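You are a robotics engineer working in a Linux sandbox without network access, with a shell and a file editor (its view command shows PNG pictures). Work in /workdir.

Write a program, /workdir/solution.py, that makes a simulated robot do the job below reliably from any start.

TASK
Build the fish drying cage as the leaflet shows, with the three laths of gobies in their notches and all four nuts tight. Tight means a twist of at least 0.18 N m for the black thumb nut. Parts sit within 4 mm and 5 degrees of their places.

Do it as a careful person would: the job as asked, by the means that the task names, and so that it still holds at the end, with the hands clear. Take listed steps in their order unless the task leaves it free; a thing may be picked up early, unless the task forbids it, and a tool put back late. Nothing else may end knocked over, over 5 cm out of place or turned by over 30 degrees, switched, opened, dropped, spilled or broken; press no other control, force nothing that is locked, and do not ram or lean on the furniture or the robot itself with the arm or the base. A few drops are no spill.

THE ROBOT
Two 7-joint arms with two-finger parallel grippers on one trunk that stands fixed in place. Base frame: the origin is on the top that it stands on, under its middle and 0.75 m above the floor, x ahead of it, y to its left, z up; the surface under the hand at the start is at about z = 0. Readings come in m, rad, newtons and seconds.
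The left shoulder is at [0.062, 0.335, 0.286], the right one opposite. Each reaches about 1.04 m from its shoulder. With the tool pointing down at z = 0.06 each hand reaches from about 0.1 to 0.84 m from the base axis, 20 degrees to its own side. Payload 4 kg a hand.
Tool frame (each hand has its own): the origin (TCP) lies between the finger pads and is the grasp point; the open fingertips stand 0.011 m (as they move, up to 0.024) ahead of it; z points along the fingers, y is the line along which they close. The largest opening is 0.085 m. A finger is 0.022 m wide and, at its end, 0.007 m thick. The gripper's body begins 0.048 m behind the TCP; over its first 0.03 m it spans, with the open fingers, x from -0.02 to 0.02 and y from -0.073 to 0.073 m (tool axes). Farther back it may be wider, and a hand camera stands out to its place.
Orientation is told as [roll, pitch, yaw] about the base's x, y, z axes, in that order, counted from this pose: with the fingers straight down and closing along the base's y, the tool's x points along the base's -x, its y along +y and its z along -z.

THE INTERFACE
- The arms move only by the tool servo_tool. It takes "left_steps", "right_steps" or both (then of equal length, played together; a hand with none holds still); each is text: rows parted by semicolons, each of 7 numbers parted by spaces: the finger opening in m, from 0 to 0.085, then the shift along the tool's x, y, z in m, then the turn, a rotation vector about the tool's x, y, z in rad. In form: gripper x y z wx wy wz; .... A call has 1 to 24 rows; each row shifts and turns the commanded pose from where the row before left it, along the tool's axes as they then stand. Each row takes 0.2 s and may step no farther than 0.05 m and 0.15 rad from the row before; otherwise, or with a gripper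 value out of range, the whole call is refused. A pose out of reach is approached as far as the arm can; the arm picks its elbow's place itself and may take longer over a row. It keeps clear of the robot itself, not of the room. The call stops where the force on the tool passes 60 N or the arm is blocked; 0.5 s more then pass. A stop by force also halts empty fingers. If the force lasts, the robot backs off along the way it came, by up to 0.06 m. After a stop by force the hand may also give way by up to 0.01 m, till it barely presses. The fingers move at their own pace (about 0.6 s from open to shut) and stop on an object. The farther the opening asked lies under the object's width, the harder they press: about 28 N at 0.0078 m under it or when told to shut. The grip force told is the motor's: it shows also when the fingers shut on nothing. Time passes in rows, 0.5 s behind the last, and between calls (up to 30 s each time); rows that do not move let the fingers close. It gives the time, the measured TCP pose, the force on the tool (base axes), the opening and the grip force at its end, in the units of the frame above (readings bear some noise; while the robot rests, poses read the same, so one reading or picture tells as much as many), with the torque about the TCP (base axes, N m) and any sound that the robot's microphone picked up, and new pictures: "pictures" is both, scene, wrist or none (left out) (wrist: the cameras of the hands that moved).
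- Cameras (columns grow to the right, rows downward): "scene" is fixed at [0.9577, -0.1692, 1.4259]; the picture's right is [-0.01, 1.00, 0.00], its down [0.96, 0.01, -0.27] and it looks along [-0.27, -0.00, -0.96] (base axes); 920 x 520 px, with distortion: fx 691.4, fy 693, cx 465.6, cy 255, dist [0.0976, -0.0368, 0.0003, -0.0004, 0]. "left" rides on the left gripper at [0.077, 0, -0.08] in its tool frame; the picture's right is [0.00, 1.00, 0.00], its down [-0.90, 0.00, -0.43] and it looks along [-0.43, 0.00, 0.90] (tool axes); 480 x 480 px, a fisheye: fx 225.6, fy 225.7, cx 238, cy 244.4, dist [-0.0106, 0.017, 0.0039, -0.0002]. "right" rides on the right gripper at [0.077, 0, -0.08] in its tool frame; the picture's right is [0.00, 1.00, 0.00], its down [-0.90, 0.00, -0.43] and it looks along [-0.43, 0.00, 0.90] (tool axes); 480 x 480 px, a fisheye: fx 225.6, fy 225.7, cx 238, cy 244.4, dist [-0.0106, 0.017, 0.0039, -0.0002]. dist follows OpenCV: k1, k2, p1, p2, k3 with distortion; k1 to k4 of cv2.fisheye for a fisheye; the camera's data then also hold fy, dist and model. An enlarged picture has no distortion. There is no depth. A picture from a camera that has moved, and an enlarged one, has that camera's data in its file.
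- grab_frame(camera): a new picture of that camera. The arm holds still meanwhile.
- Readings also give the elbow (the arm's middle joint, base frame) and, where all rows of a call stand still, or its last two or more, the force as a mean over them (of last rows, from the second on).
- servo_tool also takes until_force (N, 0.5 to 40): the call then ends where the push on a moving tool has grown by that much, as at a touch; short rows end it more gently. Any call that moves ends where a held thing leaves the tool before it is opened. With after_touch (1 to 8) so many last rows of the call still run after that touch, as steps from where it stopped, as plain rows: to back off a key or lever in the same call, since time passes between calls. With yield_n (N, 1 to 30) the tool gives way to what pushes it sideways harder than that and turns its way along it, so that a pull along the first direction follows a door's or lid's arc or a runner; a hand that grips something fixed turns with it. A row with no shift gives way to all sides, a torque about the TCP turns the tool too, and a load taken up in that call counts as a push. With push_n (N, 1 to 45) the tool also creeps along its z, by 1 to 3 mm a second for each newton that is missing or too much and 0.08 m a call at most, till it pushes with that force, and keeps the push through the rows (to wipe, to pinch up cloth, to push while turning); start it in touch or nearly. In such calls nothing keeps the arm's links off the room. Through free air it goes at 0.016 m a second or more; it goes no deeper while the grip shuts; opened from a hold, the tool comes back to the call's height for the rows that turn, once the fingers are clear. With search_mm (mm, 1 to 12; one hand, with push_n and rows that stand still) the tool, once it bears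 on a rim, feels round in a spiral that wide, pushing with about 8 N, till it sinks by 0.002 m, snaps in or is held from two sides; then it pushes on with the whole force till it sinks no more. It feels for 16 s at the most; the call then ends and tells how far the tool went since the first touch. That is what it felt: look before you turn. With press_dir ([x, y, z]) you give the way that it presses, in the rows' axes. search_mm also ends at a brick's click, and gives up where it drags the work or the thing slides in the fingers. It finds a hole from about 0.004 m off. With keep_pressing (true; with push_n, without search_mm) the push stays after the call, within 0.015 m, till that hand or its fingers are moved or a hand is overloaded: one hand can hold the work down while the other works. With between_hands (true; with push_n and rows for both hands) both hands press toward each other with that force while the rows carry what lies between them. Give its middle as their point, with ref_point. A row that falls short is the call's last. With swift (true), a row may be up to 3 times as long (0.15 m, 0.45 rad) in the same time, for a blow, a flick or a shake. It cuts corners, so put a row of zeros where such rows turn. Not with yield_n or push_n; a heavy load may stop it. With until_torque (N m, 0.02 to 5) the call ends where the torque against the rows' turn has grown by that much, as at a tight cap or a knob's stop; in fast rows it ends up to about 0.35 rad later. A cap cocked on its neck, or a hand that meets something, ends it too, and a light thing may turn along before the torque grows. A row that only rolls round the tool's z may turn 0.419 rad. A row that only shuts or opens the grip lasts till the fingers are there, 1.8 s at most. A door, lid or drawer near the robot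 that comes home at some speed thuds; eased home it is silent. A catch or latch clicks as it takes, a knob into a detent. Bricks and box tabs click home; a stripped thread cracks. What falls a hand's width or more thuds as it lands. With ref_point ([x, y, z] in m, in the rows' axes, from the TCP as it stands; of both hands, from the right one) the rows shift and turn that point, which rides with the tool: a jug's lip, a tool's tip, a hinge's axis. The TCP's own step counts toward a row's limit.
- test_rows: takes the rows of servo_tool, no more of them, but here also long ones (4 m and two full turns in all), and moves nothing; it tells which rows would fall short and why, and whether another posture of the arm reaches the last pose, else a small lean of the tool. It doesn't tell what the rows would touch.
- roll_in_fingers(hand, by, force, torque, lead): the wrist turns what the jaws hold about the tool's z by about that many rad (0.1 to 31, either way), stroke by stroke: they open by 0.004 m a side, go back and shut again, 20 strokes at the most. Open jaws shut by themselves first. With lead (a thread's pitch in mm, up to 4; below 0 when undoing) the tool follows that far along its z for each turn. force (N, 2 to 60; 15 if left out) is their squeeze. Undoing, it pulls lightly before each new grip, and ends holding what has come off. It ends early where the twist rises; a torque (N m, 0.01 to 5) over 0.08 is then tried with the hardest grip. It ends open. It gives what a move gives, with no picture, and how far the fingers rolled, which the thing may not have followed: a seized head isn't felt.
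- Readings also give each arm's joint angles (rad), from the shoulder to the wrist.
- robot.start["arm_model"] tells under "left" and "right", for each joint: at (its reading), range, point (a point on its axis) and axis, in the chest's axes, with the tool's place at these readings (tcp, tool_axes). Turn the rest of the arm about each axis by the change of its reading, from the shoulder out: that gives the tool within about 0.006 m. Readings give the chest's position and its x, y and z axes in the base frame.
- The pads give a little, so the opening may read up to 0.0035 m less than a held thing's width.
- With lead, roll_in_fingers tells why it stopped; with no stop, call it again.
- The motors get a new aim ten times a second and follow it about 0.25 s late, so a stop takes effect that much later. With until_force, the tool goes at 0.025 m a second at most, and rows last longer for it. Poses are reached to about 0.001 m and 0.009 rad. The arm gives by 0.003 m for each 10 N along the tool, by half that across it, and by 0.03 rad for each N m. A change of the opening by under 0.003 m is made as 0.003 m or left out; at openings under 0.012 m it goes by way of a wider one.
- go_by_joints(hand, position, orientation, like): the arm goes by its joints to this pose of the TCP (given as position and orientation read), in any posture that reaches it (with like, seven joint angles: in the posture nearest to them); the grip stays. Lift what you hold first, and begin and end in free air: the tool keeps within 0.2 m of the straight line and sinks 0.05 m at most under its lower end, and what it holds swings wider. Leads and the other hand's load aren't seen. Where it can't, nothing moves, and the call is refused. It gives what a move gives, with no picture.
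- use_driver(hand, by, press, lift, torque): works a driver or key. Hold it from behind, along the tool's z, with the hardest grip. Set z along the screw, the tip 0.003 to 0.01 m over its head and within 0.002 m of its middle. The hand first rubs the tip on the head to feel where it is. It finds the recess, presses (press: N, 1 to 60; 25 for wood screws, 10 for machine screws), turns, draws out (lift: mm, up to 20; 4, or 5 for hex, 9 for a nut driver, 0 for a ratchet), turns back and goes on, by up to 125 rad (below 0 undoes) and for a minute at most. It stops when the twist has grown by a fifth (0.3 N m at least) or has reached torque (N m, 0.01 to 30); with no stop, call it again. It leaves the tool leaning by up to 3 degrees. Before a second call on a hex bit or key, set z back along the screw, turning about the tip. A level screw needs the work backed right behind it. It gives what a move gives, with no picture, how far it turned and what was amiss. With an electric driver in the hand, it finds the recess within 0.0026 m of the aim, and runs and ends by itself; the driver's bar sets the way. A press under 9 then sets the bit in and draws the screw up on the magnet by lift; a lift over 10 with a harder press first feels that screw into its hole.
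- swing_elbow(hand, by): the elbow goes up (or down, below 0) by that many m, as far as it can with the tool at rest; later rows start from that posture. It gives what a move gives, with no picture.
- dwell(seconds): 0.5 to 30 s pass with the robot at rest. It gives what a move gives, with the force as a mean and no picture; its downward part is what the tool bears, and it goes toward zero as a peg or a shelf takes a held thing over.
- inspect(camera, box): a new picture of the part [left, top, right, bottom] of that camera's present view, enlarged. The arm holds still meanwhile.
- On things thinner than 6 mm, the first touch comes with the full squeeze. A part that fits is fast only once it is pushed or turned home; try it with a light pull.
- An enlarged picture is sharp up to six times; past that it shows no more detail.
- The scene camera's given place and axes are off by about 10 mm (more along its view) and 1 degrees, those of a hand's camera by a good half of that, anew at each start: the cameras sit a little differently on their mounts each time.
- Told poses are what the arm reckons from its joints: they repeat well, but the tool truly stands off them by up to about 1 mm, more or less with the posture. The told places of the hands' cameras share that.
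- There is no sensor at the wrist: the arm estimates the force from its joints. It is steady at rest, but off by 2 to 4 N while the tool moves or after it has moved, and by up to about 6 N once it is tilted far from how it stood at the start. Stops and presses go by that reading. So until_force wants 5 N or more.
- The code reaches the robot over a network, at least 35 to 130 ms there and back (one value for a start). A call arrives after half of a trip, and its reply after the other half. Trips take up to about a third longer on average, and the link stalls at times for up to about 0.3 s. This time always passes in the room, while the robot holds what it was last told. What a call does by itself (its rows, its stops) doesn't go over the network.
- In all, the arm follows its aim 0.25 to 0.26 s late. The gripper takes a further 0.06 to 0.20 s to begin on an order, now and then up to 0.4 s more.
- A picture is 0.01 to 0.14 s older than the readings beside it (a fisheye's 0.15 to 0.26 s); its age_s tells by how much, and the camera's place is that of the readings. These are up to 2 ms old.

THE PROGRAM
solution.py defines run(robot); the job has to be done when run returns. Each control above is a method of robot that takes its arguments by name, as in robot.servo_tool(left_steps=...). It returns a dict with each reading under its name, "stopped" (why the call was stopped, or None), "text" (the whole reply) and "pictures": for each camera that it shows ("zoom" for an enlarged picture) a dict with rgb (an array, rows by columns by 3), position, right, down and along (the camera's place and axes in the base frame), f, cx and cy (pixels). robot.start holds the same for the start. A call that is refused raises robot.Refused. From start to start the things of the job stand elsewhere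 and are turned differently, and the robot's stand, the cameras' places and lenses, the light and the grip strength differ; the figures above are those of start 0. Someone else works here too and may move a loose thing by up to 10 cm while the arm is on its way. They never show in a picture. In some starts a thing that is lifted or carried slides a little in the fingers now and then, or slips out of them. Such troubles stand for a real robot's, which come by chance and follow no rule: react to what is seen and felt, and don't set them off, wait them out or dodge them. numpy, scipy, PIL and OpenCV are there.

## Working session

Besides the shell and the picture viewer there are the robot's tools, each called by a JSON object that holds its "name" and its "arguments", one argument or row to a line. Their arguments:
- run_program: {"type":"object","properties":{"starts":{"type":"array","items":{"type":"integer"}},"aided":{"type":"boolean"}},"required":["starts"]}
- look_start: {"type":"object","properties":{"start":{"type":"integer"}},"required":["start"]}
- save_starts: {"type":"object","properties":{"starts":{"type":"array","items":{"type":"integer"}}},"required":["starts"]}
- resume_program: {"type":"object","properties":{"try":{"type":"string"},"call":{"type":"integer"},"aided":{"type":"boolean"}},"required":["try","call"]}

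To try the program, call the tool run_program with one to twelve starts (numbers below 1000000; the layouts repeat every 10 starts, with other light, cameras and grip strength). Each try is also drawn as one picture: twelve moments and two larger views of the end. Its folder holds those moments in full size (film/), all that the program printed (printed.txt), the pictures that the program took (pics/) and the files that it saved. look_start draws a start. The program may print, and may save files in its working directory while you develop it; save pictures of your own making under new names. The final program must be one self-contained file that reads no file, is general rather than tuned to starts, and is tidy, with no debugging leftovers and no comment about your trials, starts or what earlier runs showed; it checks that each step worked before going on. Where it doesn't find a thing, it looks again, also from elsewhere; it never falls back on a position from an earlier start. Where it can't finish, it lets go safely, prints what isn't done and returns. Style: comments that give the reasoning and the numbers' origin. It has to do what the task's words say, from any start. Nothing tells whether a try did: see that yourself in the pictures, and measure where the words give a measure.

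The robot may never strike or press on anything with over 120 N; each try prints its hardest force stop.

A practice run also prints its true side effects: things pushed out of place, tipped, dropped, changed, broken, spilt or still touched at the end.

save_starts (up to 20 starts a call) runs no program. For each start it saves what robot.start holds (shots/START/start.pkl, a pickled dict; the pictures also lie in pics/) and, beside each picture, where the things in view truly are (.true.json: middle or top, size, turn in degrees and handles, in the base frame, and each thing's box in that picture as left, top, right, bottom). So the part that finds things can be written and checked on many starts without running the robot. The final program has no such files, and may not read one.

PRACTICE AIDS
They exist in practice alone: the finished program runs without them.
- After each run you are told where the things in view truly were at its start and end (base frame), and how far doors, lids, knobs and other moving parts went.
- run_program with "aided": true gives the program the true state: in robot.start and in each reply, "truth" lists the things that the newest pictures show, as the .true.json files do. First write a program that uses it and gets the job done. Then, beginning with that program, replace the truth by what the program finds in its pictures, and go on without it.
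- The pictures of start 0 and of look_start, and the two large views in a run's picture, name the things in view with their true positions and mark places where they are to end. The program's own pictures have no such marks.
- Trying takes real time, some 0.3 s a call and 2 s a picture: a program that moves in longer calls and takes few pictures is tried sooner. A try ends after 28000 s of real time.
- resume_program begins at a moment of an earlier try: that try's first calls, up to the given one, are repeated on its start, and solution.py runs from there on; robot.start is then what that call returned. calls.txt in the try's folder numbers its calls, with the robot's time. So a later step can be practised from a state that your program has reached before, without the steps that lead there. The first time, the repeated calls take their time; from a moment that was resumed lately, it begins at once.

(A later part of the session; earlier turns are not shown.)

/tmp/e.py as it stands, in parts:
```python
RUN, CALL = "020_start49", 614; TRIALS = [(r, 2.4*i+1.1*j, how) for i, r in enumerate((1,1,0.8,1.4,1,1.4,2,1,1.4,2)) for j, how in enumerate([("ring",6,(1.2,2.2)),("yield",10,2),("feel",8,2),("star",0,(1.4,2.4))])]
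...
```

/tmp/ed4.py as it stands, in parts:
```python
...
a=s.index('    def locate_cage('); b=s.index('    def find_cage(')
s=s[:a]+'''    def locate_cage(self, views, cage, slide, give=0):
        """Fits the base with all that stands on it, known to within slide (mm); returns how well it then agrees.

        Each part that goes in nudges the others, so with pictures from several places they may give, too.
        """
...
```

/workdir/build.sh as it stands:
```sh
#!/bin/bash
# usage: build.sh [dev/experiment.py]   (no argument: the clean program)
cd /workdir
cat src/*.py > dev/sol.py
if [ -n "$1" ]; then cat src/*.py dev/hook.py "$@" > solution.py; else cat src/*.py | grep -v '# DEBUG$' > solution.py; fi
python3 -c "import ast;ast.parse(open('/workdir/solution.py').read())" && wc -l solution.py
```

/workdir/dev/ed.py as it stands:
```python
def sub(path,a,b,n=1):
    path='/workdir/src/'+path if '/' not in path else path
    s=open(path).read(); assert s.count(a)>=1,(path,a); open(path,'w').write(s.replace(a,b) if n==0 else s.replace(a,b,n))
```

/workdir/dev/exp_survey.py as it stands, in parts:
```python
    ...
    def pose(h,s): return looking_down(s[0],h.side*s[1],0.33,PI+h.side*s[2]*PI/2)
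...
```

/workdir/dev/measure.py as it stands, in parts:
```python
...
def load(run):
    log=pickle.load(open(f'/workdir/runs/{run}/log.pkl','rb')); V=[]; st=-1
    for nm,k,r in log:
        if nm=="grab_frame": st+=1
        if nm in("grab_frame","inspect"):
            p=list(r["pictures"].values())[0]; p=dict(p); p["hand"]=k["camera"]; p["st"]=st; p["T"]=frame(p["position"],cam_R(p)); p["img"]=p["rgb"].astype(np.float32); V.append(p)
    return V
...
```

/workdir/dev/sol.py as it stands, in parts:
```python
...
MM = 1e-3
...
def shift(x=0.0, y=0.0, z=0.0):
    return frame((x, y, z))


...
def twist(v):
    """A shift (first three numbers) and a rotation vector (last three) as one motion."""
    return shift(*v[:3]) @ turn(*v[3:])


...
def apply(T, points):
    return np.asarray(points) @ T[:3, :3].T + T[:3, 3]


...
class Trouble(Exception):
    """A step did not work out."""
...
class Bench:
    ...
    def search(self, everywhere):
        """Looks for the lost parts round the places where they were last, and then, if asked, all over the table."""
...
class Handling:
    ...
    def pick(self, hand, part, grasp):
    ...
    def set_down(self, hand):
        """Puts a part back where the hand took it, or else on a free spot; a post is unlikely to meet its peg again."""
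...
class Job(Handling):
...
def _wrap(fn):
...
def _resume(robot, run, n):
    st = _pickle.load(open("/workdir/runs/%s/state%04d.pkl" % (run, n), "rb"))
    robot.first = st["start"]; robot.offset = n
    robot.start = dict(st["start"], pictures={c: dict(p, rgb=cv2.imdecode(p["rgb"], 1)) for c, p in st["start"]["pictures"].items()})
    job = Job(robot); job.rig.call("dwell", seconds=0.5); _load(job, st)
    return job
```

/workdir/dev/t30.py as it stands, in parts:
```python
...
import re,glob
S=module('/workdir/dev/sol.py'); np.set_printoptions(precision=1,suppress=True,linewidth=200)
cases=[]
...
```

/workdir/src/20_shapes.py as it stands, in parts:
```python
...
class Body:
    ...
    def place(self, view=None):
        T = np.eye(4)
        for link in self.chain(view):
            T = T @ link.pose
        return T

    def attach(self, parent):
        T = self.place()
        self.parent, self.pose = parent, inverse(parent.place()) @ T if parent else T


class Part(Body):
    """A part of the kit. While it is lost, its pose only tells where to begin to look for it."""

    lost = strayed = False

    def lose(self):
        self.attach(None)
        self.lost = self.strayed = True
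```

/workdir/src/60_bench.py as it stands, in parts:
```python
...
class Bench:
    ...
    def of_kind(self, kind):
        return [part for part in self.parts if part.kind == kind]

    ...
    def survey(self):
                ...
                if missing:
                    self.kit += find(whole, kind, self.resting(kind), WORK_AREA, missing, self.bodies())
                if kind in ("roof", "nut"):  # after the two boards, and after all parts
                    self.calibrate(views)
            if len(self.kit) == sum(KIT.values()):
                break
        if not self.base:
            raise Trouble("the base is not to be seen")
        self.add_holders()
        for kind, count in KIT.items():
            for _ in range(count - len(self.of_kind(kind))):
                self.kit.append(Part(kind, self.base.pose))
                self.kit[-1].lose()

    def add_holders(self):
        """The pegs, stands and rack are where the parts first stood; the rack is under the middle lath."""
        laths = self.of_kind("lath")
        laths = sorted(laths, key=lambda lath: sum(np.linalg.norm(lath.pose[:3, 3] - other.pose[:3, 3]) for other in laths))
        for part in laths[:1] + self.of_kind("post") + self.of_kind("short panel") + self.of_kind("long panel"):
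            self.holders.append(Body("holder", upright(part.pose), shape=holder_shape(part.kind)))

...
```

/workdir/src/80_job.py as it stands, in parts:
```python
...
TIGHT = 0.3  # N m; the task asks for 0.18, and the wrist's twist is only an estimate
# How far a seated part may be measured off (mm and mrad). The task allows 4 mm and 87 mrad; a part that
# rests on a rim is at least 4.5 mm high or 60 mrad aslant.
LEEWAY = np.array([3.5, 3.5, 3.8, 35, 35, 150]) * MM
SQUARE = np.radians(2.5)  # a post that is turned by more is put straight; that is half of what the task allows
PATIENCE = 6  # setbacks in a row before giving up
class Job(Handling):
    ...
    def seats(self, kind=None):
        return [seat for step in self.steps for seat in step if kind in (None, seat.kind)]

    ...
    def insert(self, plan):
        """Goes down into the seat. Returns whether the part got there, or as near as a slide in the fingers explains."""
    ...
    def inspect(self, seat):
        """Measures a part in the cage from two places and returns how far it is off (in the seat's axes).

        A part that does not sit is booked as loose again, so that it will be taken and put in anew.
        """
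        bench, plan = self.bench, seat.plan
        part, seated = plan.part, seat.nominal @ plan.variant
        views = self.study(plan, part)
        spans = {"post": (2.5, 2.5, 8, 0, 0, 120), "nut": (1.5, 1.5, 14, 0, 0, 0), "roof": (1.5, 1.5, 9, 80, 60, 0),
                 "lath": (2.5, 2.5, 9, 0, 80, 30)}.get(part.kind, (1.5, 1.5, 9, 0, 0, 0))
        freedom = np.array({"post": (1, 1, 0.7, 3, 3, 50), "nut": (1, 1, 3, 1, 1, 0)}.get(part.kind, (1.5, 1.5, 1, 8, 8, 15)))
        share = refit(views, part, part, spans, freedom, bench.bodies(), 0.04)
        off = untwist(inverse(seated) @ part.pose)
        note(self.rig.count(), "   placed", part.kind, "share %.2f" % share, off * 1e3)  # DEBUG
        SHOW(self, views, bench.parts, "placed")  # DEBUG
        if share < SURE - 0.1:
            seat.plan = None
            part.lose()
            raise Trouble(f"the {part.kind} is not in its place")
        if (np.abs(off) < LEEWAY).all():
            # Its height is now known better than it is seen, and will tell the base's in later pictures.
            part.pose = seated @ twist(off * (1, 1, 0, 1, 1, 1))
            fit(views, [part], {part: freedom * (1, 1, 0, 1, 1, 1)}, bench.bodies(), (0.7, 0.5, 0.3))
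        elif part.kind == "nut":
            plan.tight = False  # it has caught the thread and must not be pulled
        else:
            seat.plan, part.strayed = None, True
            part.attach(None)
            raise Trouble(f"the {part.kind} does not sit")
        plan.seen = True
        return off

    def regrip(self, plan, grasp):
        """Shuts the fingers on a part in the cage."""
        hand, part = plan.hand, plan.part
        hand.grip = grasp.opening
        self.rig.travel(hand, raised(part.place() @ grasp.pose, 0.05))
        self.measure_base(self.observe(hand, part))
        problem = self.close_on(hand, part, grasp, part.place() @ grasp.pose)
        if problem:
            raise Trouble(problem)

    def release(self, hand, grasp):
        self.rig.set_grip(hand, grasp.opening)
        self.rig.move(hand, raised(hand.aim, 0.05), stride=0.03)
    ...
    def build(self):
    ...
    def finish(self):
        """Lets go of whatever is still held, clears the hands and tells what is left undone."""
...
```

```bash
cd /workdir && grep -an "SETBACK\|== state\|peck\|stood\|plan \[\|close " runs/037_start213/notes.txt | awk -F: '$1>150' | cut -c1-150 | head -64; echo; grep -ah "sunk\|circle" runs/037_*/notes.txt | awk '{printf "%s:%.1f ", substr($1,1,1), $2}'
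```

```text
153:#257    peck False [-0.7  0.4 -8.4  0.3 -0.1  0.4] [-0.9  1.1 -0.7]
158:== state 265 t 332.1 inspect
162:== state 275 t 337.3 square
175:== state 311 t 388.7 fill
190:#343    peck False [ 0.   0.  -7.7 -1.1 -1.2 -4.7] [-0.2 -0.2  0.8]
195:== state 351 t 450.9 inspect
199:== state 361 t 456.2 fill
216:#389    peck True [-1.3 -0.2 -0.9  3.9 -1.4 -2.7] [ 0.  -0.6  0.1]
219:#394    stood at 2.1200542807926075
230:#411    peck True [-0.1 -0.2 -0.7  4.  -4.6 -3.8] [-0.5  0.4  1.9]
233:#416    stood at -1.4364236068871161
244:#435    peck False [-0.2  1.3 -7.9 -2.4  4.6 -4.1] [ 0.2 -0.9 -0.2]
250:== state 445 t 582.3 inspect
254:== state 452 t 587.3 fill
263:SETBACK #469 the long panel slipped out of the right hand
264:== state 471 t 619.4 recover
272:#502 close long panel 0.79 (array([ 509. , -368.3,   56.4]), 43)
278:== state 518 t 726.0 fill
295:#547    peck True [ 0.1  0.1  1.3 -4.5  6.8  1.7] [ 0.3 -0.5  0. ]
298:#552    stood at 1.6098265178463995
310:#571    peck True [ 0.4 -0.   2.9  0.3 -0.9  3.8] [-0.1  0.6  1.4]
313:#576    stood at 0.38181243929015507
326:#597    peck True [ 0.2 -1.5  0.3 -1.  -2.2  2.3] [-1.   0.  -0.1]
329:#602    stood at -0.34125210815483253
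340:#619    peck True [ 0.8  1.   2.   1.1 -2.1 -1.5] [-0.5 -0.4  0.2]
343:#624    stood at 5.866159369574693
356:#645    peck True [  1.9  -1.2  -0.7  -3.3 -14.2   1.1] [-0.6  2.4 -1.5]
359:#650    stood at -0.4705536248394565
368:#665    peck False [ 1.4 -0.4 -8.1 -0.6  8.4  4.9] [1.4 0.4 0.6]
375:== state 677 t 984.1 inspect
379:== state 683 t 989.0 square
392:== state 720 t 1041.2 square
405:== state 758 t 1108.2 fill
423:#790    peck False [-0.2 -0.4 -7.6 -1.8 -1.7 -4.6] [-0.4 -1.1  0. ]
426:== state 794 t 1177.1 inspect
430:== state 801 t 1182.1 fill
446:#829    peck False [-0.   0.  -8.5  4.1  3.5 -3.1] [-0.9 -0.3  0. ]
448:== state 833 t 1234.2 inspect
452:== state 840 t 1239.0 fill
470:#871    peck False [ 0.7  0.1 -8.8  0.8 -6.9 -2.4] [-0.1 -0.1  0.1]
472:== state 875 t 1288.6 inspect
476:== state 882 t 1293.4 square
480:== state 890 t 1305.9 square
484:== state 898 t 1318.8 square
488:== state 906 t 1328.6 square
492:== state 914 t 1338.8 fill
508:#958    peck False [ 0.3 -0.3 -8.4  3.6 -4.9 -0. ] [ 1.2 -0.5 -2.1]
511:== state 962 t 1396.5 inspect
515:== state 971 t 1401.4 fill
532:#999    peck False [-0.1  0.3 -9.1 -1.  -2.1  0.8] [-1.1  0.9 -1.6]
542:== state 1008 t 1632.3 inspect
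546:== state 1014 t 1637.4 fill
560:#1036    peck False [-0.2  0.  -9.1  1.8  1.6  0.5] [ 0.2 -0.5 -0.2]
570:== state 1045 t 1860.8 inspect
575:== state 1054 t 1873.0 fill
591:#1080    peck False [ 0.1  0.6 -7.6  1.3  3.3  0.4] [-0.6 -1.6  0. ]
601:== state 1089 t 2097.4 inspect
606:== state 1098 t 2109.3 fill
623:#1124    peck True [-0.5 -0.2 -3.5  0.3  3.1 -2.8] [-0.5  0.2 -1.1]
633:== state 1133 t 2336.3 inspect
637:== state 1139 t 2341.4 tighten
647:== state 1157 t 2373.9 tighten
657:== state 1175 t 2409.2 tighten
667:== state 1193 t 2442.7 tighten

s:-9.0 s:-9.6 s:-9.1 s:-9.2 s:-9.2 s:-9.7 s:-9.1 s:-9.4 s:-10.0 s:-9.9 s:-10.6 s:-11.7 s:-9.2 s:-9.7 s:-9.0 s:-9.4 s:-9.2 s:-10.4 s:-8.2 s:-10.2 s:-8.9 s:-9.8 s:-9.9 s:-9.3 s:-9.1 s:-9.3 s:-9.8 s:-9.0 s:-9.0 s:-9.9 s:-8.6 s:-9.6 s:-8.9 s:-9.1 s:-9.1 s:-9.2 s:-9.3 s:-8.2 s:-7.9 s:-8.2 
```

```bash
cd /workdir && sed -n '140,253p' runs/037_start213/notes.txt | grep -av "refit\|STOP\|there\|opening\|^plan" | cut -c1-150; python3 - <<'E'
import pickle,numpy as np
np.set_printoptions(precision=1,suppress=True,linewidth=220)
log=pickle.load(open('runs/037_start213/log.pkl','rb'))
last=None
for i in range(200,700):
    n,k,r=log[i]
    T=[x for x in r.get('truth') or [] if 'post' in x['name'] and x['centre'][0]<0.58]
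    if len(T)==4:
        T.sort(key=lambda x:(x['centre'][0]>0.47,x['centre'][1]))
        v=np.array([[x['centre'][0]*1e3,x['centre'][1]*1e3,(x['yaw']+45)%90-45] for x in T])
        if last is None or np.abs(v-last).max()>1.1: print(i,v.ravel().astype(int)); last=v
E
```

```text
#240    held share 1.00 [-0.5  0.   0.7  0.  -4.1  0. ] -> [-0.6  0.1  0.7  2.7 -4.   3. ]
#245 far share 0.99 [-0.6  0.1  0.3  1.7 -3.1  4. ] [ 0.3 -0.5 -0.4]
   base 0.86 [ 470.6 -176.8   26.8] 1571
   base 0.86 [ 470.9 -176.7   26.8] 1572
   miss [ 0.   1.2  0.4  7.1  0.9 -5.9]
   miss [ 0.6 -1.1  0.5 -9.7  0.7  9.7]
   miss [ 0.9  0.4  0.5  2.7 -1.7  0.7]
   miss [-0.6  0.7  0.6  2.8 -1.9  0.8]
#257    peck False [-0.7  0.4 -8.4  0.3 -0.1  0.4] [-0.9  1.1 -0.7]
   miss [-0.4  0.4  0.4  2.2 -1.7  0.4]
   miss [-0.6  0.7  0.7  1.1  1.3 -0.7]
   home True [-1.4  0.6  1.3  2.2  1.9  0.4] [0.4 0.3 0.9]
== state 265 t 332.1 inspect
   base 0.91 [ 471.1 -176.2   27.6] 1571
#275    placed short panel share 0.93 [-0.6  1.3 -0.3  2.8  8.7  9.3]
== state 275 t 337.3 square
   base 0.92 [ 471.8 -176.5   27.2] 1570
#283    placed post share 0.95 [   1.1    0.3    0.     0.9   -3.7 -107.4]
   base 0.86 [ 471.8 -175.5   27.2] 1573
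   miss [ 0.1  0.3 -0.4 -6.7 -4.3  2. ]
   base 0.86 [ 471.7 -175.5   27.3] 1571
== state 311 t 388.7 fill
#322 pick short panel right share 0.89 moved [ 0.9  0.6  0.2 -0.1 -2.   3.7] [ 643.  -444.8    7.7]
   miss [ 0.7  0.2 -0.6 -8.  -0.1  2.3]
#330    held share 1.00 [-1.   0.   0.4  0.   2.2  0. ] -> [-1.7  0.2  0.4  6.   1.   1.8]
#335 far share 0.87 [-1.8  0.3 -0.1  1.   2.8  0.3] [-0.3 -0.7 -2.3]
   base 0.93 [ 471.  -176.1   27.3] 1567
   base 0.90 [ 471.1 -176.    27.3] 1568
   miss [ 0.6  0.8  1.  -0.7 -2.7 -4.6]
   miss [-0.   0.1  0.9 -0.8 -2.5 -4.8]
#343    peck False [ 0.   0.  -7.7 -1.1 -1.2 -4.7] [-0.2 -0.2  0.8]
   miss [-0.  -0.2  0.4 -1.1 -2.4 -4.5]
   miss [-0.  -0.3  0.5 -1.2 -2.4 -4.4]
   home True [-0.1 -0.4  1.1 -3.1  3.8 -4.7] [-1.  -0.3  0.9]
== state 351 t 450.9 inspect
   base 0.90 [ 471.  -175.4   27.5] 1568
#361    placed short panel share 0.93 [-0.   0.1  0.   1.   6.2 -5.2]
== state 361 t 456.2 fill
#368 pick long panel right share 0.85 moved [ 0.5  1.3 -0.5 87.7  1.4  3.8] [ 416.5 -465.1    7.8]
   miss [-0.2  0.1 -1.  -3.7  1.   2.8]
#375    held share 0.94 [0.2 0.  1.4 0.  0.3 0. ] -> [-0.3  0.2  1.4 -5.3  0.3  2.5]
#380 far share 1.00 [-0.4  0.1  1.  -9.9 -1.6  2.6] [-0.7 -1.1  0.8]
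   base 0.79 [ 470.5 -175.9   27.5] 1568
   base 0.78 [ 470.6 -176.    27.5] 1569
   miss [-0.4 -0.4  0.2 -6.2 -0.4 -2.6]
   miss [ 0.8 -0.4  0.3 -0.9 -7.4 -2.7]
   miss [-0.3 -0.1  0.2  1.2  4.6 -3. ]
#389    peck True [-1.3 -0.2 -0.9  3.9 -1.4 -2.7] [ 0.  -0.6  0.1]
   home True [ -1.3  -0.8 134.1   3.9  -1.4  -2.7] [ 0.  -0.6  0.1]
#394    stood at 2.1200542807926075
#401    held share 0.84 [-0.2  0.  -0.1  0.  -2.   0. ] -> [ 0.9  0.2 -0.1 -4.2 -2.2  2.3]
#404 far share 0.98 [ 0.7  0.1  1.3 -8.9 -0.8  2.5] [ 1.5  0.1 -0.1]
   base 0.77 [ 470.7 -176.3   27.5] 1569
   base 0.79 [ 470.8 -176.2   27.5] 1569
   miss [ 1.1 -0.5 -0.2  4.4 -0.4  6.2]
   miss [-0.4 -0.2 -0.1  4.4 -0.3 -2.7]
#411    peck True [-0.1 -0.2 -0.7  4.  -4.6 -3.8] [-0.5  0.4  1.9]
   home True [ -0.1  -0.9 134.3   4.   -4.6  -3.8] [-0.5  0.4  1.9]
#416    stood at -1.4364236068871161
#423    held share 0.90 [ 0.5  0.  -0.3  0.  -6.   0. ] -> [ 1.2  0.1 -0.3 -3.3 -6.1  1.6]
#426 far share 0.98 [ 1.8 -0.1  1.7 -8.6 -7.5  3.3] [-1.9  0.5 -0.4]
   base 0.77 [ 470.6 -176.    27.5] 1569
   base 0.80 [ 471.  -175.9   27.5] 1569
   miss [ 0.4 -1.2  0.1 -3.9  4.6 -2.6]
   miss [ 0.3 -1.2  0.1 -3.9  4.7 -2.6]
   miss [ 0.5  0.4  0.1 -4.1  4.4 -2.6]
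#435    peck False [-0.2  1.3 -7.9 -2.4  4.6 -4.1] [ 0.2 -0.9 -0.2]
   miss [-0.1  1.1  0.2 -4.   4.4 -2.2]
   miss [ 0.2  0.8  0.1 -1.8  5.3 -1.1]
   miss [-0.   0.7  0.2 -3.   5.  -1.4]
   home True [-0.7  0.2 -0.4 -0.4  2.6 -0.1] [ 1.8 -1.6  1.3]
== state 445 t 582.3 inspect
   base 0.88 [ 471.4 -175.9   26.9] 1571
#452    placed long panel share 0.92 [ 0.9 -0.8  0.1  2.5 -5.3 -2.5]
200 [ 408 -275    0  408  -76    0  537 -275    0  537  -75    0]
258 [ 408 -275    0  408  -76   -2  537 -275    0  537  -75    0]
262 [ 408 -275    0  408  -76   -6  537 -275    0  537  -75    1]
293 [ 408 -275    0  408  -76    0  537 -275    0  537  -75    1]
469 [ 408 -275    2  408  -76   -1  537 -275   -1  537  -75    1]
530 [ 407 -275    2  409  -76   -2  537 -276   -3  538  -77    0]
532 [ 407 -275    3  410  -76   -3  536 -277   -5  540  -78    0]
538 [ 406 -275    4  411  -76   -3  534 -279   -6  540  -80   -1]
645 [ 406 -275    4  411  -76   -3  534 -279   -6  540  -80   -3]
665 [ 406 -275    4  411  -76   -3  534 -279   -1  540  -80   -6]
666 [ 406 -275    4  411  -76   -3  534 -279    2  540  -80   -8]
674 [ 405 -275    4  411  -76   -3  534 -280   -1  540  -80   -8]
```

```bash
cd /workdir && cat > /tmp/t.py <<'E'
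import sys; sys.path.insert(0,'/workdir/dev')
from ed import sub
sub('80_job.py','''# How far a seated part may be measured off (mm and mrad). The task allows 4 mm and 87 mrad; a part that
# rests on a rim is at least 4.5 mm high or 60 mrad aslant.
LEEWAY = np.array([3.5, 3.5, 3.8, 35, 35, 150]) * MM
''','''# How far a seated part may be measured off (mm and mrad). The task allows 4 mm and 87 mrad; posts are squared later.
LEEWAY = np.array([3.5, 3.5, 3.5, 35, 35, 150]) * MM
PROUD = 3 * MM  # heights are seen to 2 mm; a part that rests on a rim or on another has a corner 4 mm or more too high
''')
sub('80_job.py','"lath": (2.5, 2.5, 9, 0, 80, 30)}','"lath": (6, 2, 9, 0, 80, 20)}')
sub('80_job.py','''        if (np.abs(off) < LEEWAY).all():
''','''        if (np.abs(off) < LEEWAY).all() and (apply(twist(off), part.shape.corners) - part.shape.corners)[:, 2].max() < PROUD:
''')
sub('80_job.py','''            part.attach(None)
            raise Trouble(f"the {part.kind} does not sit")
        plan.seen = True
        return off
''','''            part.attach(None)
            if part.kind == "roof":
                self.uncover(plan)
            raise Trouble(f"the {part.kind} does not sit")
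        plan.seen = True
        return off

    def uncover(self, plan):
        """Something under the roof may stand proud; so the roof goes back to its first place, and all is checked again."""
        hand, roof = plan.hand, plan.part
        self.pick(hand, roof, plan.grasp)
        hand.load.home = None if roof.first_place is None else shift(*roof.first_place - roof.place()[:3, 3]) @ hand.aim
        self.set_down(hand)
        for seat in self.seats():
            if seat.plan:
                seat.plan.seen = seat.plan.final = False
''')
sub('20_shapes.py','''    lost = strayed = False
''','''    lost = strayed = False
    first_place = None
''')
sub('60_bench.py','''        self.add_holders()
        for kind''','''        self.add_holders()
        for part in self.kit:
            part.first_place = part.pose[:3, 3]
        for kind''')
E
python3 /tmp/t.py && cat dev/exp_res.py && cat > dev/exp_res2.py <<'E'
def _exp(robot):
    job = _resume(robot, RUN, CALL)
    job.bench.of_kind("roof")[0].first_place = np.array(FIRST)
    nt = job.next_task
    def next_task():
        t = nt()
        if t and t[0] == job.fill and t[1][0].kind == "nut": return None
        return t
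    job.next_task = next_task
    job.build(); job.finish()
run = _wrap(_exp)
E
(echo 'RUN, CALL, FIRST = "037_start209", 655, (0.46,0.11,0.008)'; cat dev/exp_res2.py) > /tmp/e.py; ./build.sh /tmp/e.py
```

```text
def _exp(robot):
    job = _resume(robot, RUN, CALL)
    job.build(); job.finish()
run = _wrap(_exp)
2552 solution.py
```

{"name": "resume_program", "arguments": {
  "try": "037_start209",
  "call": 655,
  "aided": true
}}

```text
start 209: the program ran to its end; ended at 1428 s after 332 calls; force stops 0; side effects: none; picture: runs/038_start209/film.png
truly, at the start (base frame, m): grooved post middle [0.608, -0.28, 0.076], turned 90.0 degrees; grooved post middle [0.608, -0.21, 0.076], turned 180.0 degrees; grooved post middle [0.608, -0.14, 0.076], turned 90.0 degrees; grooved post middle [0.608, -0.07, 0.076], turned 180.0 degrees; long gauze panel middle [0.424, -0.465, 0.074], turned 90.0 degrees; long gauze panel middle [0.499, -0.465, 0.074], turned 90.0 degrees; short gauze panel middle [0.572, -0.445, 0.075], turned 90.0 degrees; short gauze panel middle [0.647, -0.445, 0.075], turned 90.0 degrees; lath of gobies middle [0.675, 0.11, 0.07], turned 180.0 degrees; lath of gobies middle [0.63, 0.11, 0.07], turned 180.0 degrees; lath of gobies middle [0.585, 0.11, 0.07], turned 180.0 degrees; cage roof middle [0.46, 0.11, 0.025], turned 90.0 degrees; black thumb nut middle [0.67, -0.28, 0.016], turned 90.0 degrees; black thumb nut middle [0.67, -0.21, 0.016], turned 90.0 degrees; black thumb nut middle [0.67, -0.14, 0.016], turned 90.0 degrees; black thumb nut middle [0.67, -0.07, 0.016], turned 90.0 degrees
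truly, at the end (base frame, m): grooved post middle [0.538, -0.275, 0.096], turned 91.0 degrees; grooved post middle [0.538, -0.075, 0.096], turned 179.0 degrees; grooved post middle [0.409, -0.274, 0.096], turned -2.0 degrees; grooved post middle [0.407, -0.074, 0.096], turned -90.0 degrees; long gauze panel middle [0.408, -0.174, 0.095], turned -90.0 degrees; long gauze panel middle [0.538, -0.174, 0.095], turned -90.0 degrees; short gauze panel middle [0.473, -0.274, 0.095], turned 180.0 degrees; short gauze panel middle [0.473, -0.075, 0.095], turned 180.0 degrees; lath of gobies middle [0.473, -0.23, 0.107], turned -90.0 degrees; lath of gobies middle [0.473, -0.174, 0.107], turned 90.0 degrees; lath of gobies middle [0.474, -0.119, 0.107], turned -90.0 degrees; cage roof middle [0.474, -0.175, 0.18], turned 90.0 degrees; black thumb nut middle [0.67, -0.28, 0.016], turned 90.0 degrees; black thumb nut middle [0.67, -0.21, 0.016], turned 90.0 degrees; black thumb nut middle [0.67, -0.14, 0.016], turned 90.0 degrees; black thumb nut middle [0.67, -0.07, 0.016], turned 90.0 degrees
Setback: the roof does not sit
Setback: the lath does not sit
Not done: a nut is missing; a nut is missing; a nut is missing; a nut is missing
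real s 702 cpu 197 {'dwell': 1, 'servo_tool': 360, 'grab_frame': 66, 'inspect': 78, 'swing_elbow': 2} calls 333
```

```bash
cd /workdir && python3 - <<'E'
import glob,re,numpy as np,collections
np.set_printoptions(precision=1,suppress=True,linewidth=200)
D=collections.defaultdict(list)
for f in sorted(glob.glob('runs/0[1-3]*/notes.txt')):
    if int(f[5:8])<16: continue
    L=open(f,errors='ignore').read().split('\n')
    for i,l in enumerate(L):
        m=re.search(r'#(\d+) +placed (.*?) share ([\d.]+) \[(.*?)\]',l)
        if m and not any('SETBACK' in x for x in L[i+1:i+2]):
            v=np.array(re.findall(r'-?[\d.]+(?:e[-+]\d+)?',m.group(4)),float)
            D[m.group(2)].append((f[5:-10],int(m.group(1)),v))
for k,v in D.items():
    h=np.array([np.linalg.norm(x[2][:2]) for x in v]); a=np.array([np.abs(x[2][3:]) for x in v])
    print(k,len(v),'xy pct',np.percentile(h,[50,90,99,100]),'angles max',a.max(0),[ (v[j][0],v[j][1],v[j][2][:3]) for j in np.argsort(-h)[:2]])
E
for x in "023_start100 948" "023_start101 833" "019_start86 867"; do set -- $x; echo == $x; grep -a -B12 "#$2 *placed nut" runs/$1/notes.txt | grep -a "roll\|sunk\|peck" | cut -c1-330 | tail -4; done
```

```text
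post 486 xy pct [0.4 0.7 1.1 1.2] angles max [  7.8   7.6 115.4] [('020_start63', 600, array([-0.8,  0.9,  0.2])), ('020_start64', 548, array([ 0.4,  1.1, -0.1]))]
short panel 123 xy pct [0.6 1.  1.5 1.8] angles max [ 7.8 12.1 21.6] [('018_start76', 267, array([-1.8, -0.2,  1.4])), ('020_start63', 273, array([-1.5, -0.3, -0.3]))]
long panel 113 xy pct [0.8 1.7 2.  3. ] angles max [ 8.5 14.4 10.8] [('037_start213', 683, array([-2.9,  0.9,  0.1])), ('018_start76', 364, array([-2. , -0.3, -0.7]))]
lath 152 xy pct [0.9 1.7 2.9 3.1] angles max [28.3 23.1 16.4] [('037_start209', 573, array([3.1, 0.2, 2.7])), ('037_start214', 532, array([-2.8,  0.8,  0.6]))]
roof 37 xy pct [0.2 0.5 0.9 0.9] angles max [26.6  3.7  5.8] [('037_start215', 645, array([ 0.8,  0.4, -0. ])), ('037_start202', 608, array([-0.7,  0.4,  0.1]))]
nut 232 xy pct [0.4 1.1 2.1 2.2] angles max [0.2 0.1 0. ] [('032_start106', 655, array([-1.8, -1.2,  0.8])), ('032_start106', 529, array([-1.7, -1.3,  0.3]))]
== 023_start100 948
#937    peck False [-1.3  0.2 -8.8 -0.6  2.   1.2] [-0.7 -1.4 -0.6]
   sunk -8.601741306226
== 023_start101 833
#822    peck False [-0.1  0.6 -7.6 -0.6  1.3 -3.2] [ 2.6 -0.6  1.4]
   sunk -7.952080803287617
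== 019_start86 867
#856    peck False [-1.1 -0.1 -8.6 -4.2  4.7  6.5] [ 1.2  0.2 -1.4]
```

```bash
cd /workdir && cat > dev/exp_fast.py <<'E'
def _exp(robot):
    job = Job(robot)
    nt = job.next_task
    def next_task():
        t = nt()
        if t and t[0] == job.fill and t[1][0].kind == "nut": return None
        return t
    job.next_task = next_task
    job.build(); job.finish()
run = _wrap(_exp)
E
./build.sh dev/exp_fast.py
```

```text
2550 solution.py
```

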